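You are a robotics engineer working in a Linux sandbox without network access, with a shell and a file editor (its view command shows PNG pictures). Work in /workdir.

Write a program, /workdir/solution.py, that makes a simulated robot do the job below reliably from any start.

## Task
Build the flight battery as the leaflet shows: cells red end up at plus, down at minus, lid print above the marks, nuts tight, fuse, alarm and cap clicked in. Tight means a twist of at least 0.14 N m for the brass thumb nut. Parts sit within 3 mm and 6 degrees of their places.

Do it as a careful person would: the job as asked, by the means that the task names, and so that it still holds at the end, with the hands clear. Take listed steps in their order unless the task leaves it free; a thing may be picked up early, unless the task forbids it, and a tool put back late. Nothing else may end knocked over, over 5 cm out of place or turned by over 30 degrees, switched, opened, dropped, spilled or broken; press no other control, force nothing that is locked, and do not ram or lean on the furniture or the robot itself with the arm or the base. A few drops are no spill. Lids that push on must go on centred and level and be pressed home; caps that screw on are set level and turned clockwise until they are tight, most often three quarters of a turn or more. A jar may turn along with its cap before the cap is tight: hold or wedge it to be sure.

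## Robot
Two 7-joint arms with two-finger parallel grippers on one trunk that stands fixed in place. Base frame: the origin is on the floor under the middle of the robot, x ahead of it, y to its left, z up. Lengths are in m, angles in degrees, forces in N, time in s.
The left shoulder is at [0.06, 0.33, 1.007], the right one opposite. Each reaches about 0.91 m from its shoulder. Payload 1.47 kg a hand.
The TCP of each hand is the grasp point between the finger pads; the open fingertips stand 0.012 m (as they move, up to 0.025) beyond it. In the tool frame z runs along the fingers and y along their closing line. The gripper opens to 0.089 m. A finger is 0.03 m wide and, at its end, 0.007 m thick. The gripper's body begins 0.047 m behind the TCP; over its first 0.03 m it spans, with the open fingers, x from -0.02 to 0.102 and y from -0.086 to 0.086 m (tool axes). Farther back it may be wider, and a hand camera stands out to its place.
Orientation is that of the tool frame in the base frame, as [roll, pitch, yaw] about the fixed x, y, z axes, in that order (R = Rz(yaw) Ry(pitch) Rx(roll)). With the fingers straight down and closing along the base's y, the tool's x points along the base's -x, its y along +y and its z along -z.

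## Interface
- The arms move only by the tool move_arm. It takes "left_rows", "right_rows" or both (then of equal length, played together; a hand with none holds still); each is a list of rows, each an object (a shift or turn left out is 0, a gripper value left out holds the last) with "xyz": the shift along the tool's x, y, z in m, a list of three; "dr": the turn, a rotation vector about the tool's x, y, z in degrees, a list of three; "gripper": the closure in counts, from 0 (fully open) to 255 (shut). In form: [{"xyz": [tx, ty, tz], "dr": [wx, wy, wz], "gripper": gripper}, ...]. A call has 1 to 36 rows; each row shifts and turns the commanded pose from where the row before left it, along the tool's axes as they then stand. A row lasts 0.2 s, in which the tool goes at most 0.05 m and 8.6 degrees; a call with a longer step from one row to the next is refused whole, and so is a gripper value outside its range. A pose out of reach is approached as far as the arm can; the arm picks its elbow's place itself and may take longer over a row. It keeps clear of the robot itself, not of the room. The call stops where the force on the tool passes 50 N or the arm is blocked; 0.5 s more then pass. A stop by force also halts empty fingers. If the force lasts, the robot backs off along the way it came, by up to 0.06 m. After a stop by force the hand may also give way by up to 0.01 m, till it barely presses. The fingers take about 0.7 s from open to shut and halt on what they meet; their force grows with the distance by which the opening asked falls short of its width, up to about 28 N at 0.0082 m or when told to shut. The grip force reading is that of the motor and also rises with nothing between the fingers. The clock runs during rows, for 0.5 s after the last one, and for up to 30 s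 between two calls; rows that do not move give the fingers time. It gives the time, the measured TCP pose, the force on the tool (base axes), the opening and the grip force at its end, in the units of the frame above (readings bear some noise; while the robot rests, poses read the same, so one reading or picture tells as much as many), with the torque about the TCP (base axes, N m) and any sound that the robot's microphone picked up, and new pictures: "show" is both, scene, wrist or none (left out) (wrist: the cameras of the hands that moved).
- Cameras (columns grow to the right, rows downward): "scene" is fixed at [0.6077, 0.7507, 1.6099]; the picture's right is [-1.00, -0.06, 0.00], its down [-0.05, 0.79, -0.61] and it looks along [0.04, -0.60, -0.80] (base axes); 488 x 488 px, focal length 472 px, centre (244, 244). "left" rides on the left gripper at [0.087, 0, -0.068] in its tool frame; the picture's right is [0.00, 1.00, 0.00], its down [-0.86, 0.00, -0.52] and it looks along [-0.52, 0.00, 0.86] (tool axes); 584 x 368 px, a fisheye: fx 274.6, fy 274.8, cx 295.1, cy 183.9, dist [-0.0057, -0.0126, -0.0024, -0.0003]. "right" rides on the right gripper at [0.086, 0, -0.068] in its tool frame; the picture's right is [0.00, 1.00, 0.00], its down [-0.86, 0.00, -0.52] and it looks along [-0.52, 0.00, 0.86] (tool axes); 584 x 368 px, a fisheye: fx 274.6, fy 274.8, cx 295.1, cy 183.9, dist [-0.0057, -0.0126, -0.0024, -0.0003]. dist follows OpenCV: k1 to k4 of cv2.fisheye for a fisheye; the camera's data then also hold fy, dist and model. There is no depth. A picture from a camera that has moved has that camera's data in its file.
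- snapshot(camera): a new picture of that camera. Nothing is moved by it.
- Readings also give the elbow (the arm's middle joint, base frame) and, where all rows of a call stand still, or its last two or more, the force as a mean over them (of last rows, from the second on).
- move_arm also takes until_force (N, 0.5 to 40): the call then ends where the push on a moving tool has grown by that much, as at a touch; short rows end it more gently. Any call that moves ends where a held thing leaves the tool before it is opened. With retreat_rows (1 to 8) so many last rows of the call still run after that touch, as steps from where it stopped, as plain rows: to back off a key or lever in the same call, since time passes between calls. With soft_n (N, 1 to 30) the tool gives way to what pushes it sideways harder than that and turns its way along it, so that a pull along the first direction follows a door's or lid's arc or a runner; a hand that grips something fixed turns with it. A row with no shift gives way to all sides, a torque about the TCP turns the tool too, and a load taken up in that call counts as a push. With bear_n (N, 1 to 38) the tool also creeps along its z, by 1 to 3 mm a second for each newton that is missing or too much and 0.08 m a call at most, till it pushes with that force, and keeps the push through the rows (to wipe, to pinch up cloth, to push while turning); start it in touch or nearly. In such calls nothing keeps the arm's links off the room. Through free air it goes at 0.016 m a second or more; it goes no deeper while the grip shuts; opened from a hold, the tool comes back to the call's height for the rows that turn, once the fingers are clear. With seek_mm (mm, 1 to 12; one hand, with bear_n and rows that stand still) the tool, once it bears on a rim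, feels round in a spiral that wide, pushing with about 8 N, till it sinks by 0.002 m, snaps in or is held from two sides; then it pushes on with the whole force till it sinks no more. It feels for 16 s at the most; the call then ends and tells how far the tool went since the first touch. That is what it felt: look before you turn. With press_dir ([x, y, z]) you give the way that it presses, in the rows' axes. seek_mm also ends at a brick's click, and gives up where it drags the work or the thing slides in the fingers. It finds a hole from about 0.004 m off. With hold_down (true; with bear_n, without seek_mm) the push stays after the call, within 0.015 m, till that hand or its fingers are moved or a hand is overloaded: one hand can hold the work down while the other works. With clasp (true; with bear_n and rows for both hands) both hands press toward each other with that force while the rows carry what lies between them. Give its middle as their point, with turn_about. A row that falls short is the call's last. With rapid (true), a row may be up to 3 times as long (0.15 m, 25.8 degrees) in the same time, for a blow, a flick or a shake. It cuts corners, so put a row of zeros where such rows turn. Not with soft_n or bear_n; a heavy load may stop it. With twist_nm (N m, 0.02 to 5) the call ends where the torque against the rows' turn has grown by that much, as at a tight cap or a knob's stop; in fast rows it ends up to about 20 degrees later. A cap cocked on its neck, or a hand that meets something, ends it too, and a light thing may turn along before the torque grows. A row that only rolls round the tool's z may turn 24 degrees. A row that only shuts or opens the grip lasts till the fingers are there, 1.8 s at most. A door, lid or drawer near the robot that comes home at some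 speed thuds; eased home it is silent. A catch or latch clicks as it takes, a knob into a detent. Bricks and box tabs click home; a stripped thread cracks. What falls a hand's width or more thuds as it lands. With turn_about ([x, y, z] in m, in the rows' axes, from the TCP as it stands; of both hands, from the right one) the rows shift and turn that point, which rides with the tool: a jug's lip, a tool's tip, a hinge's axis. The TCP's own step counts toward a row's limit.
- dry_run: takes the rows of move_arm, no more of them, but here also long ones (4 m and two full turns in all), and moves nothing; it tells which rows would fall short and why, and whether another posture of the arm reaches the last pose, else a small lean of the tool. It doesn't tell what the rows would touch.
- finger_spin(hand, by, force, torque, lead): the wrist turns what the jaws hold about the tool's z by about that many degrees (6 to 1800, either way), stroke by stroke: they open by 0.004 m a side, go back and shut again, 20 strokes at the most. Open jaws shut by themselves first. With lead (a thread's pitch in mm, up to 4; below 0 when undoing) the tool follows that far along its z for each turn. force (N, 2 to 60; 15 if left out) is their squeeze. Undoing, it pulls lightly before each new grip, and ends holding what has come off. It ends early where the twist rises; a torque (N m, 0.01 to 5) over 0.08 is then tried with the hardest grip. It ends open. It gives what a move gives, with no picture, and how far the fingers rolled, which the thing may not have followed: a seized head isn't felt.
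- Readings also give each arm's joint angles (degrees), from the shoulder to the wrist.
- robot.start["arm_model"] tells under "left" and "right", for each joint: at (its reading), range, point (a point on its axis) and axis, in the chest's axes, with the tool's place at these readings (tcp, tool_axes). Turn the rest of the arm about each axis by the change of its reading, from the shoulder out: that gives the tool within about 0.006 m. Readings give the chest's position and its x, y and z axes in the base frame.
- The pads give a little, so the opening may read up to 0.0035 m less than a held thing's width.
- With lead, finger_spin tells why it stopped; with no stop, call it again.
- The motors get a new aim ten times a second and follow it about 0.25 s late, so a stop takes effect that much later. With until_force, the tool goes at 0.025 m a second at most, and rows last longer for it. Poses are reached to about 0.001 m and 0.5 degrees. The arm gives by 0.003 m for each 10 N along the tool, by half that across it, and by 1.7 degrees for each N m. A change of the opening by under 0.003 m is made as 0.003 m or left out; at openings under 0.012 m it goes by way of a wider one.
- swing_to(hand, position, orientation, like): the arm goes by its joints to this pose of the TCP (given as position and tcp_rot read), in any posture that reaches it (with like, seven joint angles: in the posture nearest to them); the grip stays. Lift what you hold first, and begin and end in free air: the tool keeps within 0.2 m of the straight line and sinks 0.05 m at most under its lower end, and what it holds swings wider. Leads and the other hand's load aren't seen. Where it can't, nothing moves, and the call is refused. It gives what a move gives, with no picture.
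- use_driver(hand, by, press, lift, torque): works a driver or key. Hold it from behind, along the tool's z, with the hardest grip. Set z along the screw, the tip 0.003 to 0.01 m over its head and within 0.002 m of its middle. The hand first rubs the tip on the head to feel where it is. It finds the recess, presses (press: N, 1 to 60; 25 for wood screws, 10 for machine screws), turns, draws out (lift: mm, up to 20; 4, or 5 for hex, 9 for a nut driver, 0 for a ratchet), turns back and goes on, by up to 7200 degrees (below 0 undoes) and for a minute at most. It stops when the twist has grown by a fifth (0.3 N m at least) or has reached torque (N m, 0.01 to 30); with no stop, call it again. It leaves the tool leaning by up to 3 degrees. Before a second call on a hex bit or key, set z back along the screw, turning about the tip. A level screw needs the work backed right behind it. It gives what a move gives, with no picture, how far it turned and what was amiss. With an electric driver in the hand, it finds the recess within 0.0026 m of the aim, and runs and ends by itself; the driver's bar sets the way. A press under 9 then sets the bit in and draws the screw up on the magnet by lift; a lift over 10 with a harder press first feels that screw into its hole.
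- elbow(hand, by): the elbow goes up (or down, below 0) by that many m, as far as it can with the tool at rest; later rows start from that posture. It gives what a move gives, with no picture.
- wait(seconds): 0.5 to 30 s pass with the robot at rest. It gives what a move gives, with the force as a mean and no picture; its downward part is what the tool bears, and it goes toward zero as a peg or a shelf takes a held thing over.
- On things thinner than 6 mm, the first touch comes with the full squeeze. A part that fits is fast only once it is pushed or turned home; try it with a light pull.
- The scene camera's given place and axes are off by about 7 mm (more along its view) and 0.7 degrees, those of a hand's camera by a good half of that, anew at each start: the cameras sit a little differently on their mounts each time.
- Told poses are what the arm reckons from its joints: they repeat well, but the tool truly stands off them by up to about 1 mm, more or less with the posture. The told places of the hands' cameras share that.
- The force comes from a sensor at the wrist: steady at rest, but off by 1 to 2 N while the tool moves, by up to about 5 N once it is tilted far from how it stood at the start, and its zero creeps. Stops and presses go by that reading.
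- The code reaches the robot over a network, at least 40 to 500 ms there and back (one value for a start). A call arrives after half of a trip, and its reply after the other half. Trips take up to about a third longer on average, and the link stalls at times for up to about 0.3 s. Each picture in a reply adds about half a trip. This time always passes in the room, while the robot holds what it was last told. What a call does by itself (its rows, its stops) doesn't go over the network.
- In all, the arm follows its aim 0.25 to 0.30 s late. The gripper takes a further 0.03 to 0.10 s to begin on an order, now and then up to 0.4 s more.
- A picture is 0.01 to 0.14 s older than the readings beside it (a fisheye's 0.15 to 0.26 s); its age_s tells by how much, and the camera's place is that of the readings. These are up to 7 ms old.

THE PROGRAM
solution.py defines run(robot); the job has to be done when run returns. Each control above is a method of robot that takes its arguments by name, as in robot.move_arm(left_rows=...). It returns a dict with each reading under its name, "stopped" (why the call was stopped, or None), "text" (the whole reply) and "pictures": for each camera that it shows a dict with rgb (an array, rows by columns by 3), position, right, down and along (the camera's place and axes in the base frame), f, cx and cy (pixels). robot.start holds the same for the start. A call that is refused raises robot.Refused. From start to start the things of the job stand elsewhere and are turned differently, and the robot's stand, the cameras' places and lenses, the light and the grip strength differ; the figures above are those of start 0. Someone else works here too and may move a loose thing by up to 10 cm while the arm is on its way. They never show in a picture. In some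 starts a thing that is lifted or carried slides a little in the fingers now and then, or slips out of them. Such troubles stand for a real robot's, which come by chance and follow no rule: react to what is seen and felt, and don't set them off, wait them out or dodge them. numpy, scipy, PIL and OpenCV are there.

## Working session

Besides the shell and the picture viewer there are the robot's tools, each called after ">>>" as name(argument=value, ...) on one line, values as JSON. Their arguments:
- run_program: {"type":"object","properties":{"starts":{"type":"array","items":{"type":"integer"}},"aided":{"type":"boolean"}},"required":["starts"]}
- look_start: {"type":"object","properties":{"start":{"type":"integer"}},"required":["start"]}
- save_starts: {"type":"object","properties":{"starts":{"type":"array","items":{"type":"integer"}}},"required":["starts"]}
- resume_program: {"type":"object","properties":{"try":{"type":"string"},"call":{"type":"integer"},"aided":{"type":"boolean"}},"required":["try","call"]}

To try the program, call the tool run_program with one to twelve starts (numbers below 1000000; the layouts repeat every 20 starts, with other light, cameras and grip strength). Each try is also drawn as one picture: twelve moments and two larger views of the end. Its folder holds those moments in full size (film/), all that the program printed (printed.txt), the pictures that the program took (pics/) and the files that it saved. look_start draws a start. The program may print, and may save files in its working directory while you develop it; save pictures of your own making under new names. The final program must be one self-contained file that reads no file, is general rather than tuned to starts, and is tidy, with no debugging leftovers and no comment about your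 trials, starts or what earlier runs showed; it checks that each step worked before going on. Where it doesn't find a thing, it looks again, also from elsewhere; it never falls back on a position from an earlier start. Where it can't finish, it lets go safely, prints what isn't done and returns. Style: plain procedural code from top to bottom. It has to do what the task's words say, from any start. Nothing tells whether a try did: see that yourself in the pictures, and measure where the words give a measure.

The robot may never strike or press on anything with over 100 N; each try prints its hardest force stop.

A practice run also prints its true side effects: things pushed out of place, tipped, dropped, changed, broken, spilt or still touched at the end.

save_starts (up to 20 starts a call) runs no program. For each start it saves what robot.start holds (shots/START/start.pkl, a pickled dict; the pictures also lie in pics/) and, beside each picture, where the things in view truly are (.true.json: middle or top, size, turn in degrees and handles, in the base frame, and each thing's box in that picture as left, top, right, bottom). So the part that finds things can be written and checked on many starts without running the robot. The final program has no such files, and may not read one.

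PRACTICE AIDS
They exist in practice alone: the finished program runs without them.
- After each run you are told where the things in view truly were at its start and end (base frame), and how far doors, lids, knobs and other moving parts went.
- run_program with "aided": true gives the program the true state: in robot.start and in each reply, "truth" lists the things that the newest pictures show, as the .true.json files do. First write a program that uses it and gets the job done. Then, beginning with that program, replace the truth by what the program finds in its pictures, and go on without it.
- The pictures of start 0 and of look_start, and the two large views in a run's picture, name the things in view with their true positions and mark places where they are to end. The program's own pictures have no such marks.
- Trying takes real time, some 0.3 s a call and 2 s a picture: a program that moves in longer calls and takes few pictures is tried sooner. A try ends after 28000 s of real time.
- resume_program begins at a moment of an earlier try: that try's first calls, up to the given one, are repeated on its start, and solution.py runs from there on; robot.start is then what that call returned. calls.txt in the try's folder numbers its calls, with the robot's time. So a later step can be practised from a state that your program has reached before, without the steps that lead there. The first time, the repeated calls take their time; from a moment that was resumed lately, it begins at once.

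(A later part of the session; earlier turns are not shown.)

```bash
cd /workdir/dev; cat src/a_geometry.py src/b_shapes.py
```

```text
"""Builds the flight battery: finds each part with the hand cameras, then fits it."""
from contextlib import suppress
from functools import lru_cache, partial
from itertools import product

import cv2
import numpy as np
from scipy import ndimage
from scipy.spatial.transform import Rotation

MM = 0.001
DEGREE = np.pi / 180
TABLE = 0.740  # its height
FRONT = 0.51   # the least x that is safely on it
X, Y, Z = np.eye(3)
HANDS = ("left", "right")
OTHER = {"left": "right", "right": "left"}

readings = {}  # the robot's latest readings
aims = {}      # each hand's commanded pose, where it is known better than from the readings
holding = {}   # for a hand that holds something: the thing, its pose in the tool frame and the grip
mounts = {}    # each camera's offset from its told place
whites = {}    # how each camera sees the table's grey
things = []    # all that has been found; a part of the pack has its seat under "fitted"
homes = {}     # where a board lay before it was slid
sounds = []    # what has been heard since a part was last taken
shunned = []   # the plans that have been tried in vain on the present part


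class Setback(Exception):
    """A step that has not worked."""


def require(outcome, trouble):
    if not outcome:
        raise Setback(trouble)
    return outcome


# ---------------------------------------------------------------- poses

def unit(v):
    return v / (np.linalg.norm(v, axis=-1, keepdims=True) + 1e-12)


def turn(axis, degrees):
    return cv2.Rodrigues(unit(np.array(axis, float)) * degrees * DEGREE)[0]


def turn_vector(rotation):
    return Rotation.from_matrix(rotation).as_rotvec()


def angle_between(a, b):
    return np.degrees(np.arccos(np.clip(np.dot(unit(a), unit(b)), -1, 1)))


def turn_onto(a, b):
    """The shortest turn that takes direction a onto direction b."""
    axis = np.cross(a, b)
    return turn(axis if np.linalg.norm(axis) > 1e-9 else np.cross(a, X + 0.01 * Y), angle_between(a, b))


def frame(position=(0, 0, 0), rotation=np.eye(3)):
    pose = np.eye(4)
    pose[:3, :3], pose[:3, 3] = rotation, position
    return pose


def inverse(pose):
    return frame(-pose[:3, :3].T @ pose[:3, 3], pose[:3, :3].T)


def carry(pose, points):
    return points @ pose[:3, :3].T + pose[:3, 3]


def shifted(pose, shift):
    return frame(pose[:3, 3] + shift, pose[:3, :3])


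def twisted(twists):
    """Poses from twists: a shift and a rotation vector each."""
    flat = np.reshape(twists, (-1, 6))
    poses = np.tile(np.eye(4), (len(flat), 1, 1))
    poses[:, :3, :3], poses[:, :3, 3] = Rotation.from_rotvec(flat[:, 3:]).as_matrix(), flat[:, :3]
    return poses.reshape(np.shape(twists)[:-1] + (4, 4))


def twist_between(start, end):
    """The twist, in the start's own axes, that leads to the end."""
    step = inverse(start) @ end
    return np.r_[step[:3, 3], turn_vector(step[:3, :3])]


def spread(mm, degrees):
    return np.r_[np.broadcast_to(mm, 3) * MM, np.broadcast_to(degrees, 3) * DEGREE]


# ---------------------------------------------------------------- bodies made of blocks

def box(colour, x, y, z):
    """A block given by its ranges in mm; one number stands for a range about zero."""
    spans = np.array([(-s, s) if np.isscalar(s) else sorted(s) for s in (x, y, z)], float) * MM
    return {"colour": colour, "round": False, "mid": spans.mean(1), "half": np.ptp(spans, axis=1) / 2}


def slab(colour, middle, half, z):
    """A block given by its middle and half sizes in plan."""
    return box(colour, *[(m - h, m + h) for m, h in zip(middle, half)], z)


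def rod(colour, x, radius, z):
    """An upright cylinder on the x axis."""
    return {**slab(colour, (x, 0), (radius, radius), z), "round": True}


def mirrored(axis, *blocks):
    return [{**block, "mid": block["mid"] * flip} for block in blocks for flip in (1, 1 - 2 * axis)]


def distance_to(block, points):
    """Signed distance from points to a block's surface."""
    a, b, c = (np.abs(points[..., k] - block["mid"][k]) - block["half"][k] for k in range(3))
    if block["round"]:
        a = np.hypot(a + block["half"][0], b + block["half"][1]) - block["half"][0]
        b = np.minimum(a, 0)
    outside = np.sqrt(np.maximum(a, 0) ** 2 + np.maximum(b, 0) ** 2 + np.maximum(c, 0) ** 2)
    return outside + np.minimum(np.maximum(np.maximum(a, b), c), 0)


def block_at(blocks, points):
    """Index of the block that fills each point, or -1; a hole cuts the blocks before it."""
    found = np.full(points.shape[:-1], -1)
    for index, block in enumerate(blocks):
        found[distance_to(block, points) < 0] = -1 if block["colour"] == "hole" else index
    return found


def passage(block, eye, rays):
    """How far along the rays a block begins and ends."""
    start, half = (eye - block["mid"]).astype(np.float32), block["half"].astype(np.float32)
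    middle, reach = -start[:, None] / rays, half[:, None] / np.abs(rays)
    if not block["round"]:
        return (middle - reach).max(0), (middle + reach).min(0)
    flat = rays[0] ** 2 + rays[1] ** 2
    nearest = -(start[0] * rays[0] + start[1] * rays[1]) / flat
    miss = (start[0] * rays[1] - start[1] * rays[0]) ** 2 / flat
    chord = np.sqrt(np.maximum(half[0] ** 2 - miss, 0) / flat)
    return np.maximum(middle[2] - reach[2], nearest - chord), np.minimum(middle[2] + reach[2], nearest + chord)


def cast(blocks, eye, rays):
    """The distance to the first surface that each unit ray meets, and that block's index or -1."""
    rays = np.ascontiguousarray(np.where(np.abs(rays) < 1e-7, 1e-7, rays).T, np.float32)
    passages = [passage(block, eye, rays) for block in blocks]
    holes = [(k, *passages[k]) for k, block in enumerate(blocks) if block["colour"] == "hole"]
    depth, found = np.full(rays.shape[1], np.inf, np.float32), np.full(rays.shape[1], -1)
    for index, (block, (enter, leave)) in enumerate(zip(blocks, passages)):
        if block["colour"] != "hole":
            for _, begin, end in 2 * [hole for hole in holes if hole[0] > index]:
                enter = np.where((begin - 0.01 * MM < enter) & (enter < end), end, enter)
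            hit = (enter > 0) & (enter < leave - 0.01 * MM) & (enter < depth + 0.01 * MM)
            depth[hit], found[hit] = enter[hit], index
    return depth, found


def steps_across(half, spacing):
    count = max(1, round(2 * half / spacing))
    return (np.arange(count) + 0.5) / count * 2 - 1


def outwards(radius, spacing):
    angles = np.pi * steps_across(max(np.pi * radius, 4 * spacing), spacing)
    return np.c_[np.cos(angles), np.sin(angles), 0 * angles]


def rim_samples(block, spacing):
    """Rows of (place in block units, normal of one face, normal of the other) along a block's edges."""
    if block["round"]:
        return [(out + end, out, end) for out in outwards(block["half"][0], spacing) for end in (Z, -Z)]
    return [(t * along + a + b, a, b)
            for k, (along, one, other) in enumerate(((X, Y, Z), (Y, Z, X), (Z, X, Y)))
            for t in steps_across(block["half"][k], spacing) for a in (one, -one) for b in (other, -other)]


def edge_samples(blocks, spacing):
    """Points and tangents of the outer edges and colour borders of a body."""
    colours = np.array([block["colour"] for block in blocks] + ["hole"])
    points, tangents = [], []
    for index, block in enumerate(blocks):
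        place, one, other = np.array(rim_samples(block, spacing)).transpose(1, 0, 2)
        at = block["mid"] + place * block["half"]
        around = np.array([block_at(blocks, at + 0.2 * MM * (a * one + b * other))
                           for a in (-1, 1) for b in (-1, 1)])
        filled = (around >= 0).sum(0)
        mixed = ((around >= 0) & (colours[around] != block["colour"])).any(0)
        if block["colour"] == "hole":
            keep = filled == 1
        else:
            keep = (around[0] == index) & ((filled == 1) | (mixed & (filled < 4)))
        points.append(at[keep])
        tangents.append(np.cross(one, other)[keep])
    return np.concatenate(points), np.concatenate(tangents)


def outline_samples(shape, eye):
    """The edge samples of a body, with the flanks of its cylinders as the eye sees them."""
    points, tangents = ([part] for part in shape["edges"])
    for block in shape["blocks"]:
        towards = (eye - block["mid"]) * [1, 1, 0]
        cosine = block["half"][0] / (np.linalg.norm(towards) + 1e-9)
        if block["round"] and block["colour"] != "hole" and cosine < 1 and block["half"][2] > MM:
            heights = steps_across(block["half"][2], shape["spacing"])[:, None] * block["half"][2] * Z
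            for side in (-1, 1):
                out = cosine * unit(towards) + side * np.sqrt(1 - cosine ** 2) * np.cross(Z, unit(towards))
                points.append(block["mid"] + out * block["half"][0] + heights)
                tangents.append(np.tile(Z, (len(heights), 1)))
    return np.concatenate(points), np.concatenate(tangents)


def face_samples(block, spacing):
    """Rows of (place in block units, normal scaled by the area it stands for) on a block's faces."""
    half, rows = block["half"], []
    if block["round"]:
        around, heights = outwards(half[0], spacing), steps_across(half[2], spacing)
        area = 4 * np.pi * half[0] * half[2] / len(around) / len(heights)
        rows += [(out + t * Z, out * area) for out in around for t in heights]
    for i, j, k in [(0, 1, 2)] if block["round"] else [(0, 1, 2), (1, 2, 0), (2, 0, 1)]:
        cells = list(product(steps_across(half[i], spacing), steps_across(half[j], spacing)))
        area, axes = 4 * half[i] * half[j] / len(cells), np.eye(3)
        rows += [(a * axes[i] + b * axes[j] + side * axes[k], side * axes[k] * area)
                 for a, b in cells for side in (-1, 1) if not block["round"] or np.hypot(a, b) < 1]
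    return rows


def surface_samples(blocks, spacing):
    """Points, area-scaled normals and colours of a body's outer faces, sorted by colour."""
    points, normals, colours = [], [], []
    for index, block in sorted(enumerate(blocks), key=lambda item: item[1]["colour"]):
        place, normal = np.array(face_samples(block, spacing)).transpose(1, 0, 2)
        at = block["mid"] + place * block["half"]
        under, over = (block_at(blocks, at + side * 0.1 * MM * unit(normal)) for side in (-1, 1))
        keep = (over < 0) & (under == index)
        points += list(at[keep])
        normals += list(normal[keep])
        colours += [block["colour"]] * keep.sum()
    return np.array(points), np.array(normals), np.array(colours)


# ---------------------------------------------------------------- the parts
# Sizes are in mm. Each part's x runs along the pack, y across it and z up, as it is fitted.
# The base's marks face -y and begin with plus at -x.

WELLS = [-62.5 + 25 * k for k in range(6)]
WINDOWS = (-50, 0, 50)
STUD = 89
SOCKETS = {"fuse": -41.1, "alarm": 0, "cap": 39}
BLOCKS = {
    "base": [box("orange", 99, 21, (0, 18)), *mirrored(X, box("orange", (75, 99), 21, (18, 55))),
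             *[rod("hole", x, 10.9, (6, 18)) for x in WELLS], *mirrored(Y, box("hole", 80, (14.4, 18), (7, 55))),
             *mirrored(X, rod("steel", STUD, 2, (55, 106)), rod("steel", STUD, 2.4, (106, 119.5)))],
    "studs": mirrored(X, rod("steel", STUD, 2.4, (106, 119.5))),
    "cell": [rod("blue", 0, 10.5, (0, 61)), rod("red", 0, 10.5, (61, 69.5)),
             rod("steel", 0, 4.5, (69, 70)), rod("steel", 0, 9, (0, 0.5))],
    "grid": [box("slate", 77, 14, (0, 10)), *mirrored(X, box("slate", (77, 99), 14, (0, 25))),
             *[slab("hole", (x, 0), (21.5, 7.5), (0, 10)) for x in WINDOWS],
             *mirrored(X, rod("hole", STUD, 2.7, (0, 25)))],
    "link": [box("orange", 21, 7, (0, 1.2)), box("red", 9, 2.8, (1.2, 16))],
    "panel": [box("lime", 79, 1.5, (0, 89))],
    "lid": [box("orange", 99, 21, (0, 12)), *mirrored(X, rod("hole", STUD, 2.7, (0, 12))),
            *[slab(colour, (SOCKETS[plug], 0), half, (12, 20)) for plug, outer, rim, slot in
              (("fuse", "black", (15.7, 4), (13, 1)), ("alarm", "white", (12, 5.9), (8.8, 2.4)),
               ("cap", "yellow", (10, 6), (7.3, 3))) for colour, half in ((outer, rim), ("hole", slot))]],
    "nut": [rod("brass", 0, 10, (4.5, 15)), rod("brass", 0, 6.3, (0, 4.5)), rod("hole", 0, 2.6, (0, 15))],
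    "fuse": [box("green", 14.5, 4, (0, 20)), *mirrored(X, box("steel", (4.4, 12.5), 0.5, (-7.2, 0)))],
    "alarm": [box("black", 11.8, 6.8, (0, 19.6)), box("white", 8.6, 2, (-6.2, 0)),
              *mirrored(X, rod("white", 5.8, 4.3, (19.6, 21.4)))],
    "cap": [box("yellow", 9.3, 5, (0, 16)), box("yellow", 6.8, 2.4, (-7, 0))],
    "tray": [box("wood", 125, 145, (0, 8)),
             *[slab(colour, (x, -68), (a - wall, b - wall), (8, 16))
               for x, a, b in ((75, 17.6, 5.4), (0, 11.6, 7.6), (-75, 13.3, 7))
               for colour, wall in (("wood", 0), ("hole", 4.1))]],
    "rack": [box("wood", 110, 145, (0, 8)),
             *[slab(colour, middle, (half, half), (8, 18)) for middle in product((-60, 0, 60), (-110, -45))
               for colour, half in (("wood", 15.6), ("hole", 11.9))],
             *[slab(colour, (0, y), half, (8, 20)) for y in (46.5, 118)
               for colour, half in (("wood", (86, 7.4)), ("hole", (80.5, 2.2)))]],
    "leaflet": [box("white", 8, 222, (0, 310))],  # with a margin all round
}
BOARDS = ("tray", "rack")
KEY_COLOURS = {"link": "red"}  # what shows a part from afar, where that isn't its first block
AXES = np.r_[np.eye(3), -np.eye(3)]
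# What may point up as a part rests, where that isn't just any axis.
RESTS = {"link": unit(np.array([Z, -Z, (0, 1, -0.28), (0, -1, -0.28)])),
         **dict.fromkeys(("cell", "nut"), np.r_[[Z, -Z], outwards(1, 0.02)])}


def tip_at(width):
    """How far the fingertips stand beyond the TCP at an opening."""
    return np.sqrt(0.055 ** 2 - (width / 2 - 0.0089) ** 2) - 0.031


def finger_blocks(width):
    pad, tip = width / 2 / MM + 0.15, tip_at(width) / MM
    return mirrored(Y, box("black", (-15.5, 12.2), (pad, pad + 1.6), (tip - 38, tip)),
                    box("black", 15, (pad + 1.6, pad + 6.9), (tip - 39, tip - 1.2)),
                    box("black", 7, (pad + 6.9, pad + 13.8), (tip - 39, tip - 10.3)))


def hand_blocks(width):
    """The gripper with its linkage and camera, in the tool frame."""
    pad, tip = width / 2 / MM, tip_at(width) / MM
    linkage = mirrored(Y, box("black", 17, (pad + 1, pad + 19), (tip - 50, tip - 33)),
                       box("black", 17, (pad / 2, pad + 34), (tip - 62, tip - 44)),
                       box("black", 17, (pad / 4, min(pad + 50, 87)), (-85, tip - 54)))
    return finger_blocks(width) + linkage + [
        box("black", (-24, 30), 54, (-100, -47)), box("black", 40, 54, (-165, -100)),
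        box("black", (-63, -30), 30, (-122, -78)), box("black", (30, 90), 18, (-130, -90)),
        box("black", (70, 118), 24, (-102, -56))]


def body_of(blocks, spacing):
    edges = edge_samples(blocks, spacing)
    middle = (edges[0].min(0) + edges[0].max(0)) / 2
    corners = [block["mid"] + block["half"] * np.array(place) for block in blocks if block["colour"] != "hole"
               for place in ([out + end for out in outwards(1, 0.4) for end in (Z, -Z)] if block["round"]
                             else product((-1, 1), repeat=3))]
    return {"blocks": blocks, "spacing": spacing, "edges": edges, "middle": middle,
            "corners": np.r_[corners, edges[0][::7]],
            "half": np.ptp(edges[0], axis=0) / 2, "radius": np.linalg.norm(edges[0] - middle, axis=1).max()}


@lru_cache(maxsize=None)
def hand_shape(width_mm):
    shape = body_of(hand_blocks(width_mm * MM), 12 * MM)
    return {**shape, "skin": np.r_[shape["corners"], shape["edges"][0]]}


def sphere_directions(count):
    heights = steps_across(1, 2 / count)
    angles, radii = np.arange(count) * np.pi * (3 - np.sqrt(5)), np.sqrt(1 - heights ** 2)
    return np.c_[radii * np.cos(angles), radii * np.sin(angles), heights]


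SIGHTS = sphere_directions(120)


@lru_cache(maxsize=None)
def shape_of(kind):
    """A part's blocks and samples, with the area that each sample shows toward each line of sight."""
    blocks = BLOCKS[kind]
    size = np.sqrt(np.prod(np.sort(2 * blocks[0]["half"])[1:]))
    shape = body_of(blocks, np.clip(size / 30, 1 * MM, 3 * MM))
    points, normals, colours = surface_samples(blocks, min(size / 11, 12 * MM))
    areas = []
    for sight in SIGHTS:
        rays = points - shape["middle"] - sight
        free = cast(blocks, shape["middle"] + sight, unit(rays))[0] > np.linalg.norm(rays, axis=1) - MM
        areas.append(np.maximum(normals @ sight, 0) * free)
    skin = np.r_[surface_samples(blocks, min(size / 8, 8 * MM))[0], edge_samples(blocks, 3 * MM)[0]]
    return {**shape, "points": points.astype(np.float32), "colours": colours, "skin": skin,
            "rests": RESTS.get(kind, AXES),
            "areas": np.array(areas, np.float32) / np.sum(areas, axis=1).mean()}


def new_thing(kind, pose):
    return {"kind": kind, "shape": shape_of(kind), "pose": pose}


def middle_of(thing):
    return carry(thing["pose"], thing["shape"]["middle"])


def is_small(thing):
    return thing["shape"]["radius"] < 0.06


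def all_but(*left_out):
    return [thing for thing in things if not any(thing is other for other in left_out)]


def pack_parts():
    return [thing for thing in things if "fitted" in thing]


def stands_level(kind):
    return kind in (*BOARDS, "base") or kind.startswith("pack")


def over_pack(points):
    """Which points lie over the pack's outline, once it has been begun."""
    found = np.zeros(points.shape[:-1], bool)
    for base in pack_parts():
        if base["kind"] == "base":
            found |= (np.abs(carry(inverse(base["pose"]), points)[..., :2]) < (0.105, 0.028)).all(-1)
    return found
```

```bash
cd /workdir/dev; sed -n 1,270p src/c_vision.py
```

```text
# ---------------------------------------------------------------- pictures

# Against the table's grey: log red/green, log blue/green, their spreads, least and most brightness.
COLOURS = {
    "table": (0.0, 0.0, 0.04, 0.05, 0.76, 1.15), "wood": (0.21, -0.36, 0.04, 0.08, 0.65, 1.55),
    "orange": (0.5, -0.53, 0.09, 0.14, 0.4, 1.8), "red": (1.0, -0.1, 0.2, 0.12, 0.65, 1.7),
    "brass": (0.26, -0.88, 0.06, 0.17, 0.55, 1.3), "yellow": (0.26, -1.08, 0.05, 0.2, 1.15, 2.0),
    "lime": (0.02, -0.56, 0.05, 0.13, 0.6, 1.8), "green": (-0.6, -0.58, 0.15, 0.11, 0.5, 1.4),
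    "blue": (-0.4, 0.35, 0.17, 0.11, 0.45, 1.5), "slate": (0.0, 0.02, 0.05, 0.06, 0.25, 0.68),
    "black": (0.0, -0.01, 0.06, 0.08, 0.0, 0.45), "steel": (0.0, 0.0, 0.06, 0.07, 1.12, 2.0),
    "white": (0.04, -0.06, 0.06, 0.07, 1.1, 2.2),
}
NAMES = list(COLOURS)
WORTH = 120  # edge points err alike, so a body counts for no more than this many in one picture
NARROW_REACHES, WIDE_REACHES = (4, 3, 2, 2, 1.5), (10, 6, 3, 2, 2, 1.5)  # pixels searched for an edge, step by step
CROSS = cv2.getStructuringElement(cv2.MORPH_CROSS, (3, 3))


def project(view, points):
    """Pixels of points given in the camera's frame."""
    x, y, z = points[..., 0], points[..., 1], points[..., 2]
    fx, fy, cx, cy, *dist = view["lens"]
    off = np.sqrt(x * x + y * y) + 1e-9
    angle = np.arctan2(off, z)
    square = angle * angle
    scale = angle / off * (1 + square * (dist[0] + square * (dist[1] + square * (dist[2] + square * dist[3]))))
    return np.stack([cx + fx * x * scale, cy + fy * y * scale], -1).astype(points.dtype)


def pixels_of(view, points):
    return project(view, carry(inverse(view["camera"]), points))


def in_picture(view, pixels, border=4):
    limit = np.array(view["rgb"].shape[1::-1]) - 1 - border
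    return (((pixels > border) & (pixels < limit)).all(-1)
            & (np.linalg.norm(pixels - view["lens"][2:4], axis=-1) < view["lens"][0] - border))


def sample(image, pixels, how=cv2.INTER_LINEAR):
    return cv2.remap(image, np.asarray(pixels, np.float32), None, how)


@lru_cache(maxsize=None)
def coarse_rays(lens, size):
    """The rays of a picture at half its size, in the camera's frame."""
    rows, columns = np.mgrid[0.5:size[0]:2, 0.5:size[1]:2]
    x, y = (columns - lens[2]) / lens[0], (rows - lens[3]) / lens[1]
    angle = off = np.hypot(x, y) + 1e-9
    for _ in range(8):
        angle = off / np.polyval([*lens[:3:-1], 1], angle ** 2)
    return np.dstack([x / off * np.sin(angle), y / off * np.sin(angle), np.cos(angle)]).astype(np.float32)


def hand_thing(hand):
    return {"kind": "hand", "shape": hand_shape(round(readings[hand + "_gripper_width"] / MM)), "pose": tool(hand)}


def tool(hand):
    rotation = Rotation.from_euler("xyz", readings[hand + "_tcp_rot"], degrees=True).as_matrix()
    return frame(readings[hand + "_position"], rotation)


def view_from(hand, picture):
    axes = Rotation.from_matrix(np.transpose([picture["right"], picture["down"], picture["along"]])).as_matrix()
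    own = hand_thing(hand)
    own["shape"] = {**own["shape"], "blocks": own["shape"]["blocks"][:-4]}
    return {"rgb": np.asarray(picture["rgb"]), "hands": [own, hand_thing(OTHER[hand])], "hand": hand,
            "width": readings[hand + "_gripper_width"],
            "lens": tuple(map(float, (picture["f"], picture["fy"], picture["cx"], picture["cy"], *picture["dist"]))),
            "camera": frame(picture["position"], axes) @ mounts.get(hand, np.eye(4))}


def table_grey(view):
    """The colour of the bare table, from the plain pixels whose rays end on it."""
    rays = coarse_rays(view["lens"], view["rgb"].shape[:2]) @ view["camera"][:3, :3].T
    spots = view["camera"][:3, 3] + rays * (TABLE - view["camera"][2, 3]) / np.minimum(rays[..., 2:], -1e-3)
    rgb = view["rgb"][::2, ::2].astype(np.float32)
    plain = (np.abs(spots[..., :2] - (0.7, 0)) < (0.2, 0.6)).all(-1) & (np.ptp(rgb, axis=2) < 0.25 * rgb.max(2))
    plain &= rgb[..., 1] > 0.6 * np.percentile(rgb[..., 1], 70)
    if plain.mean() > 0.08:
        whites[view["hand"]] = np.median(rgb[plain], axis=0)
    return whites.get(view["hand"], np.full(3, 110, np.float32))


def likeness(view):
    """For each colour, how like it each pixel is, from 0 to 255."""
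    if "likeness" not in view:
        rgb = cv2.GaussianBlur(view["rgb"].astype(np.float32), (0, 0), 0.6) / table_grey(view)
        red, green, blue = np.log(np.moveaxis(rgb, 2, 0) + 0.1)
        light = np.log(rgb.max(2) + 0.01)
        layers = []
        for warm, cool, warm_spread, cool_spread, least, most in COLOURS.values():
            beyond = np.clip(light, float(np.log(least + 0.01)), float(np.log(most))) - light
            square = ((red - green - warm) / warm_spread) ** 2 + ((blue - green - cool) / cool_spread) ** 2
            layers.append((255 / (1 + (square + (beyond / 0.06) ** 2) / 8) ** 4).astype(np.uint8))
        view["likeness"] = np.array(layers)
    return view["likeness"]


def paint(view, thing):
    """Adds a thing to what a picture is expected to show."""
    eye, shape = inverse(thing["pose"]) @ view["camera"], thing["shape"]
    points = carry(inverse(eye), shape["edges"][0])
    pixels = project(view, points[points[:, 2] > 0]) / 2
    if len(pixels):
        (left, top), (right, bottom) = np.maximum([pixels.min(0) - 2, pixels.max(0) + 3], 0).astype(int)
        rays, label, depth = (image[top:bottom, left:right] for image in (
            coarse_rays(view["lens"], view["rgb"].shape[:2]), view["label"], view["depth"]))
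        far, found = (a.reshape(depth.shape) for a in
                      cast(shape["blocks"], eye[:3, 3], rays.reshape(-1, 3) @ eye[:3, :3].T))
        nearer = far < depth
        depth[nearer] = (far + 0.02 * (found == 0) * (thing["kind"] in BOARDS))[nearer]
        label[nearer] = np.array([NAMES.index(b["colour"]) if b["colour"] != "hole" else 0
                                  for b in shape["blocks"]])[found[nearer]]


def expect(views, known):
    """Sets what the pictures should show with only the known things there."""
    for view in views:
        inside = in_picture(view, project(view, coarse_rays(view["lens"], view["rgb"].shape[:2])))
        view["label"], view["depth"] = np.zeros(inside.shape, np.uint8), np.float32(2) * inside
        for thing in known + view["hands"]:
            paint(view, thing)


def evidence(view, colours):
    """How much better each colour explains the pixels than the known things do, and those things' distances."""
    like = likeness(view)
    label, depth = (cv2.resize(view[name], like.shape[:0:-1], interpolation=cv2.INTER_NEAREST)
                    for name in ("label", "depth"))
    known = np.maximum(np.take_along_axis(like, label[None], 0)[0], like[0]).astype(np.float32)
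    gains = []
    for colour in colours:
        own, rival = like[NAMES.index(colour)], known if colour == "wood" else np.maximum(known, like[1]) + 3
        gain = (own - rival) / (own + rival + 5)
        # Blur takes about a pixel off each coloured patch.
        gains.append(gain if colour in ("slate", "black", "wood") else cv2.dilate(gain, CROSS))
    return gains, depth


# ---------------------------------------------------------------- finding parts by their colours

def blocked(eye, points, others, slack=MM):
    """Which points the other things hide from the eye."""
    rays, far = unit(points - eye), np.linalg.norm(points - eye, axis=1)
    hidden = np.zeros(len(points), bool)
    for other in others:
        offset, back = middle_of(other) - eye, inverse(other["pose"])
        near = np.linalg.norm(offset - rays * np.clip(rays @ offset, 0, far)[:, None], axis=1)
        near = near < other["shape"]["radius"]
        if near.any():
            depth = cast(other["shape"]["blocks"], carry(back, eye), rays[near] @ back[:3, :3].T)[0]
            hidden[near] |= depth < far[near] - slack
    return hidden


def likely_spots(kind, views, count, near, within):
    """The places over the table where a kind's colour shows unexplained in most pictures."""
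    shape = shape_of(kind)
    colour = KEY_COLOURS.get(kind, shape["blocks"][0]["colour"])
    step = 4 * MM
    plan = np.moveaxis(np.mgrid[0.486:0.96:step, -0.66:0.66:step], 0, -1).astype(np.float32)
    heights = {"cell": (13, 40), "panel": (6, 52)}.get(kind, (20,) if stands_level(kind) else (5, 10, 15))
    shelves = (28, 62, 84, 102, 116) if pack_parts() else ()  # heights at which a part may lie on the pack
    points = np.stack([np.dstack([plan, np.full(plan.shape[:2], TABLE + h * MM, np.float32)]) for h in heights + shelves])
    allowed = np.linalg.norm(points[..., :2] - near[:2], axis=-1) < within
    allowed[len(heights):] &= over_pack(points[len(heights):])
    total, seen = np.zeros((2,) + points.shape[:-1], np.float32)
    for view in views:
        (gain,), depth = evidence(view, [colour])
        for layer, spots in enumerate(carry(inverse(view["camera"]).astype(np.float32), points)):
            pixels = project(view, spots)
            visible = sample(depth, pixels, cv2.INTER_NEAREST) > np.linalg.norm(spots, axis=-1)
            total[layer] += sample(gain, pixels) * visible
            seen[layer] += visible
    blur = np.clip(0.3 * shape["radius"] / step, 1, 14) if kind != "cell" else 1.5
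    strength = np.maximum(total / (seen + 0.5), 0)
    strength = ndimage.gaussian_filter(strength, (0, blur, blur)) * allowed
    peaks = np.argwhere((strength == ndimage.maximum_filter(strength, (3, 5, 5))) & (strength > 0.1 * strength.max()))
    return [points[tuple(peak)] for peak in sorted(peaks, key=lambda peak: -strength[tuple(peak)])[:count]]


def views_of(views, spot, radius):
    """The nearest few pictures that show a place."""
    usable = [view for view in views if in_picture(view, pixels_of(view, spot), -radius / 2 / MM)]
    return sorted(usable, key=lambda view: np.linalg.norm(view["camera"][:3, 3] - spot))[:4]


def scorer(shape, usable, spot):
    """A function that gives, for poses near the spot, the picture area explained and the area shown."""
    colours, starts = np.unique(shape["colours"], return_index=True)
    layers = [evidence(view, colours) for view in usable]

    def score(poses):
        explained, shown = np.zeros((2, len(poses)))
        for view, (gains, depth) in zip(usable, layers):
            seen = (inverse(view["camera"]) @ poses).astype(np.float32)
            points = shape["points"] @ seen[:, :3, :3].transpose(0, 2, 1) + seen[:, None, :3, 3]
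            middles = seen[:, :3, :3] @ shape["middle"] + seen[:, :3, 3]
            sights = (-np.einsum("nij,ni->nj", seen[:, :3, :3], middles) @ SIGHTS.T).argmax(1)
            pixels, far = project(view, points), np.sqrt(np.einsum("...i,...i", points, points))
            areas = shape["areas"][sights] * (sample(depth, pixels, cv2.INTER_NEAREST) > far - 2 * MM)
            areas *= (float(np.linalg.norm(view["camera"][:3, 3] - spot)) / far) ** 2
            for gain, first, last in zip(gains, starts, [*starts[1:], None]):
                explained += (sample(gain, pixels[:, first:last]) * areas[:, first:last]).sum(1)
            shown += areas.sum(1)
        return explained / max(len(usable), 1), shown / max(len(usable), 1)
    return score


def height_of(shape, poses):
    """How far each pose holds a body above the table and the boards; below 0 where it sinks in."""
    points = shape["corners"] @ poses[..., :3, :3].swapaxes(-1, -2) + poses[..., None, :3, 3]
    heights = points[..., 2] - TABLE
    for board in things:
        if board["kind"] in BOARDS and board["shape"] is not shape:
            plate = distance_to(board["shape"]["blocks"][0], carry(inverse(board["pose"]), points))
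            heights = np.minimum(heights, plate)
    return heights.min(-1)


def climb(shape, merit, poses, steps, free=(1, 1, 1, 1, 1, 1)):
    """Improves each pose by trial steps along and about its axes; gives the poses best first."""
    levers = np.sqrt((shape["half"] ** 2).sum() - shape["half"] ** 2)
    moves = np.diag(np.r_[1, 1, 1, 1.3 / levers])[np.array(free, bool)]
    pivot, rows = frame(shape["middle"]), np.arange(len(poses))
    merits = merit(poses)
    for step in steps:
        trials = poses[:, None] @ (pivot @ twisted(np.r_[moves, -moves] * step) @ inverse(pivot))
        found = merit(trials.reshape(-1, 4, 4)).reshape(len(poses), -1)
        ahead, behind = np.hsplit(found, 2)
        bend = np.maximum(2 * merits[:, None] - ahead - behind, 1e-6)
        joint = poses @ pivot @ twisted(np.clip((ahead - behind) / 2 / bend, -1, 1) @ moves * step) @ inverse(pivot)
        trials = np.concatenate([trials, joint[:, None], poses[:, None]], 1)
        found = np.c_[found, merit(joint), merits]
        poses, merits = trials[rows, found.argmax(1)], found.max(1)
    return poses[np.argsort(-merits)]


def ways_up(kind):
    """Directions in a part's frame that may point up as it lies."""
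    if stands_level(kind):
        return [Z]
    if kind in ("cell", "nut"):
        return [turn(Y, angle) @ Z for angle in range(0, 181, 30)]
    ups = [up for up in product((-1, 0, 1), repeat=3) if any(up) and (up[1], up[0]) >= (0, 0)]
    if kind in ("lid", "grid", "panel"):
        return [np.array(up, float) for up in (*ups, (0, -1, 0)) if np.abs(up).sum() == 1 and not up[0]]
    return unit(np.array(ups, float))


def sameness(kind, one, other):
    """How far apart two poses of a part are, in m, where turns that leave it as it looks don't count."""
    shape = shape_of(kind)
    axes = [Z] if kind in ("cell", "nut") else [X, Y] if kind == "panel" else [X, Z]
    cosines = [(one[:3, :3] @ axis) @ (other[:3, :3] @ axis) for axis in axes]
    cosines = [c if axis is Z or stands_level(kind) or kind == "lid" else abs(c) for c, axis in zip(cosines, axes)]
    apart = np.linalg.norm(carry(one, shape["middle"]) - carry(other, shape["middle"]))
    return apart + np.arccos(np.clip(min(cosines), -1, 1)) * shape["radius"]


def distinct(kind, poses, count):
    kept = []
    for pose in poses:
        if len(kept) < count and all(sameness(kind, pose, other) > 5 * MM for other in kept):
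            kept.append(pose)
    return np.array(kept)
```

```bash
cd /workdir/dev; sed -n 270,530p src/c_vision.py
```

```text
def flipped(shape, pose, axis, degrees):
    return pose @ frame(shape["middle"], turn(axis, degrees)) @ frame(-shape["middle"])


def settled(shape, pose):
    """The pose turned into its nearest rest and let down onto what is under it."""
    up = pose[:3, :3] @ shape["rests"][(shape["rests"] @ pose[2, :3]).argmax()]
    middle = frame(carry(pose, shape["middle"]))
    pose = shifted(middle @ frame(rotation=turn_onto(up, Z)) @ inverse(middle) @ pose, 0.01 * Z)
    for _ in range(8):
        pose = shifted(pose, -height_of(shape, pose) * Z)
    return pose


def overlap(thing):
    """The share of a thing's surface that lies well inside the known things."""
    skin = carry(thing["pose"], thing["shape"]["skin"])
    inside = np.zeros(len(skin), bool)
    for other in things:
        points, blocks = carry(inverse(other["pose"]), skin), other["shape"]["blocks"]
        if np.linalg.norm(middle_of(other) - middle_of(thing)) < other["shape"]["radius"] + thing["shape"]["radius"]:
            inside |= (block_at(blocks, points[:, None] + 2 * MM * AXES) >= 0).all(1)
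    return inside.mean()


def thing_near(kind, views, spot, guesses=()):
    """The resting thing near the spot that explains the pictures' colours and edges best."""
    shape = shape_of(kind)
    views = views_of(views, spot, shape["radius"])
    score = scorer(shape, views, spot)
    planar, long = stands_level(kind), shape["radius"] > 0.06
    free = (1, 1, 0, 0, 0, 1) if planar else (1, 1, 1, 1, 1, kind not in ("cell", "nut"))

    def merit(poses):
        height = 0 if planar else height_of(shape, poses) / MM
        return score(poses)[0] - 0.03 * np.maximum(-height - 1, 0) - 0.025 * np.clip(height - 1.5, 0, 8)

    seeds = []
    for up in ways_up(kind):
        poses = np.array([frame(spot, turn(Z, yaw) @ turn_onto(up, Z)) for yaw in range(0, 360, 12)])
        poses = poses @ frame(-shape["middle"])
        sink = carry(poses[0], shape["edges"][0])[:, 2].min() - TABLE - (0 if planar else 4 * MM)
        poses[:, 2, 3] -= min(sink, 0) if over_pack(spot) else sink
        merits = merit(poses)
        peaks = np.flatnonzero((merits >= np.roll(merits, 1)) & (merits >= np.roll(merits, -1)))
        seeds += list(poses[peaks[np.argsort(-merits[peaks])[:4 if planar else 2]]])
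    step = np.clip(0.15 * shape["radius"], 2.5 * MM, 12 * MM)
    poses = distinct(kind, climb(shape, merit, np.array(seeds), step * np.array([1, 1, 0.7]), free), 7)
    poses = climb(shape, merit, poses, np.geomspace(0.7 * step, 1.2 * MM, 6), free)
    if long:
        variants = [poses[0] @ frame(X * shift * MM) for shift in (-50, -25, 25, 50)]
    else:
        variants = [flipped(shape, poses[0], *way) for way in ((Z, 180), (X, 180), (Y, 90), (Y, -90))]
    poses = climb(shape, merit, np.r_[poses, variants], np.array([3, 2, 1.5, 1, 0.7, 0.5]) * MM, free)
    poses = distinct(kind, poses, 3 if planar else 6)
    doubt = spread((8, 8, 0.3), (0.2, 0.2, 4)) if planar else spread(3, 8)
    reaches = (12, 9, 6, 4, 3, 2) if long else (4, 3, 2, 1.5)

    def sharpened(pose):
        thing = new_thing(kind, pose)
        (good, count), = measure([[thing]], views, [doubt], reaches=reaches)
        (explained,), (shown,) = score(thing["pose"][None])
        upright = thing["pose"][2, 2] > 0.96
        return {**thing, "match": explained / (shown + 0.05), "fit": good / (count + 10), "edges": count,
                "merit": merit(thing["pose"][None])[0] + 0.1 * upright - 3 * overlap(thing)}

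    merits = merit(poses)
    guesses = [*guesses, settled(shape, poses[0])] if long and not planar else guesses
    found = [sharpened(pose) for pose in [*poses[merits >= merits[0] - 0.25], *guesses]]
    if kind in (*BOARDS, "lid"):
        found += [sharpened(flipped(shape, thing["pose"], Z, 180)) for thing in found[:2]]
    most = max(thing["edges"] for thing in found) + 10
    for thing in found:
        thing["merit"] += (2 * thing["fit"] - 0.8) * thing["edges"] / most
    return max(found, key=lambda thing: thing["merit"])


def search(kind, views, near, within, tries=3):
    """The best unexplained thing of a kind that the pictures show within a distance of a place, or None."""
    found = []
    for spot in likely_spots(kind, views, tries, near, within):
        thing = thing_near(kind, views, spot)
        if thing["match"] > 0.55 and thing["fit"] > 0.7:
            return thing
        if thing["match"] > 0.2 and thing["fit"] > 0.25:
            found.append(thing)
    return max(found, key=lambda thing: thing["merit"], default=None)


def white_border(views, length):
    """The pose of a straight border of that length, roughly along y, beyond which the table's plane looks white.
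    None if there is none."""
    xs, ys, steps, found = np.arange(0.78, 1.08, 2 * MM), np.arange(-0.5, 0.5, 4 * MM), 0, []
    for view in views:
        pixels = pixels_of(view, np.concatenate(np.meshgrid(xs, ys, TABLE, indexing="ij"), 2))
        light = np.maximum(sample((view["rgb"] / table_grey(view)).min(2), pixels), 1.05)
        clear = in_picture(view, pixels)
        steps += np.clip(light[2:] - light[:-2], -0.15, 0.15) * (clear[2:] & clear[:-2])
    rows, columns = np.indices((len(xs) - 2, len(ys)))
    for slope in np.arange(-0.45, 0.451, 0.005) if views else ():
        sheared = sample(steps, np.dstack([columns, rows + slope * ys / (2 * MM)]))
        means = ndimage.uniform_filter1d(sheared, round(length / np.hypot(1, slope) / (4 * MM)), mode="constant")
        row, column = np.unravel_index(means.argmax(), means.shape)
        found.append((means.max(), xs[row + 1] + slope * ys[column], ys[column], -np.arctan(slope) / DEGREE))
    strength, x, y, heading = max(found, default=(0, 0, 0, 0))
    return frame((x, y, TABLE), turn(Z, heading)) if strength > 0.1 else None


# ---------------------------------------------------------------- measuring by edges

def edge_lines(view, camera, points, tangents):
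    """For edge points in the base frame: their pixels, the picture's directions across them, and how many
    pixels they go that way as they move along each axis."""
    back = inverse(camera)
    pixels = project(view, carry(back, points))
    slopes = np.stack([project(view, carry(back, points + 1e-5 * axis)) - pixels for axis in (X, Y, Z)], -1) / 1e-5
    across = unit(np.einsum("nij,nj->ni", slopes, tangents))[:, ::-1] * (-1, 1)
    return pixels, across, np.einsum("ni,nij->nj", across, slopes)


def rises(view, pixels, across, steps):
    """How the colour changes at steps across each edge point."""
    line = pixels[:, None] + across[:, None] * np.r_[steps[0] - 0.5, steps, steps[-1] + 0.5][:, None]
    corner = np.clip(line.min((0, 1)) - 5, 0, np.array(view["rgb"].shape[1::-1]) - 8).astype(int)
    right, bottom = np.maximum(line.max((0, 1)) + 6, corner + 8).astype(int)
    image = cv2.GaussianBlur(view["rgb"][corner[1]:bottom, corner[0]:right].astype(np.float32), (0, 0), 0.6)
    along = across[:, None, ::-1] * (1, -1)
    profile = sum(sample(image, line - corner + side * along, cv2.INTER_CUBIC) for side in (-0.7, 0.7)) / 2
    return profile[:, 2:] - profile[:, :-2]


def likely_offsets(view, thing, eye, points, lines, reach, ways):
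    """The edge points' offsets under the one shift of a thing that puts its colours on the right sides of them.
    The ways are the three directions of that shift, each as long as it is free."""
    pixels, across, slopes = lines
    steps, back, blocks = np.arange(-reach - 4, reach + 4.1, 0.5), inverse(thing["pose"]), thing["shape"]["blocks"]
    names = np.array([-1 if block["colour"] in ("hole", "steel") else NAMES.index(block["colour"]) for block in blocks] + [-1])
    sides = [names[cast(blocks, carry(back, eye), unit(points + side * unit(slopes) - eye) @ back[:3, :3].T)[1]]
             for side in (-0.6 * MM, 0.6 * MM)]
    votes = 0.06 * np.sqrt(np.minimum(np.linalg.norm(rises(view, pixels, across, steps), axis=2), 60))
    for sign, colours in zip((-1, 1), sides):
        for colour in set(colours[(sides[0] != sides[1]) & (colours >= 0)]):
            rows = (colours == colour) & (sides[0] != sides[1])
            like = sample(likeness(view)[colour], pixels[rows, None] + across[rows, None] * steps[:, None])
            like = np.minimum(like / 80, 1)
            votes[rows] += sign * ndimage.correlate1d(like, np.sign(np.arange(-8, 9)) / 8, mode="nearest")
    shifts = np.mgrid[-7:8, -7:8, -7:8].reshape(3, -1) / 7
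    shifts = shifts[:, np.linalg.norm(shifts, axis=0) <= 1]
    offsets = np.clip(slopes @ ways @ shifts * reach / np.median(np.linalg.norm(slopes, axis=1)), -reach - 4, reach + 4)
    met = np.take_along_axis(votes, np.round(2 * (offsets - steps[0])).astype(int), 1).mean(0)
    return offsets[:, (met - 0.04 * (shifts ** 2).sum(0)).argmax()]


def edge_offsets(view, lines, reach, likely=0, outward=None):
    """How many pixels across each edge point the picture's edge lies, and the weight of that. With outward,
    only steps from dark to light that way count."""
    pixels, across, slopes = lines
    pixels, steps = pixels + across * np.reshape(likely, (-1, 1)), np.arange(-reach - 0.5, reach + 0.6, 0.5)
    rise = rises(view, pixels, across, steps)
    if outward is None:
        rise = np.linalg.norm(rise, axis=2)
    else:
        rise = np.maximum(rise.sum(2) * np.sign((slopes * outward).sum(1))[:, None], 0)
    before, at, after, steps = rise[:, :-2], rise[:, 1:-1], rise[:, 2:], steps[1:-1]
    merit = np.sqrt(at) * (at >= before) * (at >= after) * np.exp(-(steps / reach) ** 2)
    peak = np.arange(len(pixels)), merit.argmax(1)
    offsets = steps[peak[1]] + ((before - after) / 4 / np.minimum(before - 2 * at + after, -1e-6))[peak]
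    weights = np.clip((at[peak] - 3) / 15, 0, 1) * (merit[peak] > 0) * in_picture(view, pixels, reach + 3)
    return likely + offsets, weights / (1 + (4 * offsets / reach) ** 2) * (2 / reach) ** 2


def twist_terms(pose, points, slopes):
    """The slopes with a twist of the pose that carries the points."""
    local = slopes @ pose[:3, :3]
    return np.c_[local, np.cross(carry(inverse(pose), points), local)]


def visible_edges(thing, eye, others):
    points, tangents = outline_samples(thing["shape"], carry(inverse(thing["pose"]), eye))
    points, tangents = carry(thing["pose"], points), tangents @ thing["pose"][:3, :3].T
    keep = ~blocked(eye, points, [thing]) & (np.abs((unit(points - eye) * tangents).sum(1)) < 0.95)
    points, tangents = points[keep], tangents[keep]
    aside = unit(np.cross(tangents, points - eye)) * 0.8 * MM
    keep = ~blocked(eye, np.r_[points + aside, points - aside], others, 3 * MM).reshape(2, -1).any(0)
    return points[keep], tangents[keep]


def measure(groups, views, doubts, view_doubts=None, reaches=NARROW_REACHES, axes=None):
    """Fits rigid groups of things to the pictures' edges, each camera being free to shift a little. A doubt is a
    group's spread along and about the given axes, else the base's. The first thing of a group counts most;
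    for each of those it gives how many edge points fit, and of how many."""
    origins = [frame(middle_of(group[0]), rotation) for group, rotation in zip(groups, axes or [np.eye(3)] * len(groups))]
    members = [(i, thing, inverse(origins[i]) @ thing["pose"]) for i, group in enumerate(groups) for thing in group]
    origins += [view["camera"] for view in views]
    stiffness = np.concatenate([*doubts, *(view_doubts or [spread(0.4, 0.1)] * len(views))]) ** -2.0
    twists = np.zeros((len(origins), 6))
    for reach in reaches:
        poses = origins @ twisted(twists)
        matrix, pull = np.diag(stiffness), -stiffness * twists.ravel()
        fits = np.zeros((len(groups), 2))
        for (i, thing, _), (j, view) in product(members, enumerate(views, len(groups))):
            first, eye = thing is groups[i][0], poses[j][:3, 3]
            if reach > 4 and not first:
                continue
            points, tangents = visible_edges(thing, eye, all_but(thing) + view["hands"])
            inside = in_picture(view, project(view, carry(inverse(poses[j]), points)), 6)
            points, tangents = points[inside], tangents[inside]
            if len(points):
                lines = edge_lines(view, poses[j], points, tangents)
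                ways = origins[i][:3, :3] * doubts[i][:3] / doubts[i][:3].max()
                likely = likely_offsets(view, thing, eye, points, lines, reach, ways) if reach > 4 else 0
                offsets, weights = edge_offsets(view, lines, min(reach, 4), likely)
                fits[i] += np.multiply(first, (((weights > 0.05) & (np.abs(offsets) < 0.8)).sum(), len(points)))
                weights = weights * WORTH / (WORTH + len(points)) * (1 if first else 0.3)
                terms = np.c_[twist_terms(poses[i], points, lines[2]), -twist_terms(poses[j], points, lines[2])]
                columns = np.r_[6 * i:6 * i + 6, 6 * j:6 * j + 6]
                matrix[np.ix_(columns, columns)] += terms.T @ (terms * weights[:, None])
                pull[columns] += terms.T @ (weights * offsets)
        twists += np.linalg.solve(matrix, pull).reshape(-1, 6)
        for i, thing, offset in members:
            thing["pose"] = origins[i] @ twisted(twists[i]) @ offset
    for view, twist in zip(views, twists[len(groups):]):
        view["refined"] = view["camera"] @ twisted(twist)
    return fits


def calibrate(hand, views):
    """Finds how a camera sits on its mount from the outline of its own fingers at several openings."""
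    stiffness, twist = spread(3.5, 0.25) ** -2.0, np.zeros(6)
    for reach in (28, 20, 14, 10, 6, 4, 3, 2, 2, 1.5, 1.5):
        matrix, pull, fits = np.diag(stiffness), -stiffness * twist, []
        for view in views:
            blocks, pose, camera = finger_blocks(view["width"]), view["hands"][0]["pose"], view["camera"] @ twisted(twist)
            points, tangents = edge_samples(blocks, MM)
            eye = carry(inverse(pose), camera[:3, 3])
            aside = unit(np.cross(tangents, points - eye)) * 0.5 * MM
            one, other = (cast(blocks, eye, unit(points + side * aside - eye))[1] >= 0 for side in (-1, 1))
            keep = (one != other) & (points[:, 2] > tip_at(view["width"]) - 24 * MM)
            outward = (aside * np.where(one, 1, -1)[:, None])[keep] @ pose[:3, :3].T
            points, tangents = carry(pose, points[keep]), tangents[keep] @ pose[:3, :3].T
            lines = edge_lines(view, camera, points, tangents)
            offsets, weights = edge_offsets(view, lines, reach, outward=outward)
            terms = -twist_terms(camera, points, lines[2])
            matrix += terms.T @ (terms * weights[:, None])
            pull += terms.T @ (weights * offsets)
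            fits += list((weights > 0.05) & (np.abs(offsets) < 0.8))
        twist += np.linalg.solve(matrix, pull)
    if np.mean(fits) > 0.6:
        mounts[hand] = twisted(twist)
    return hand in mounts
```

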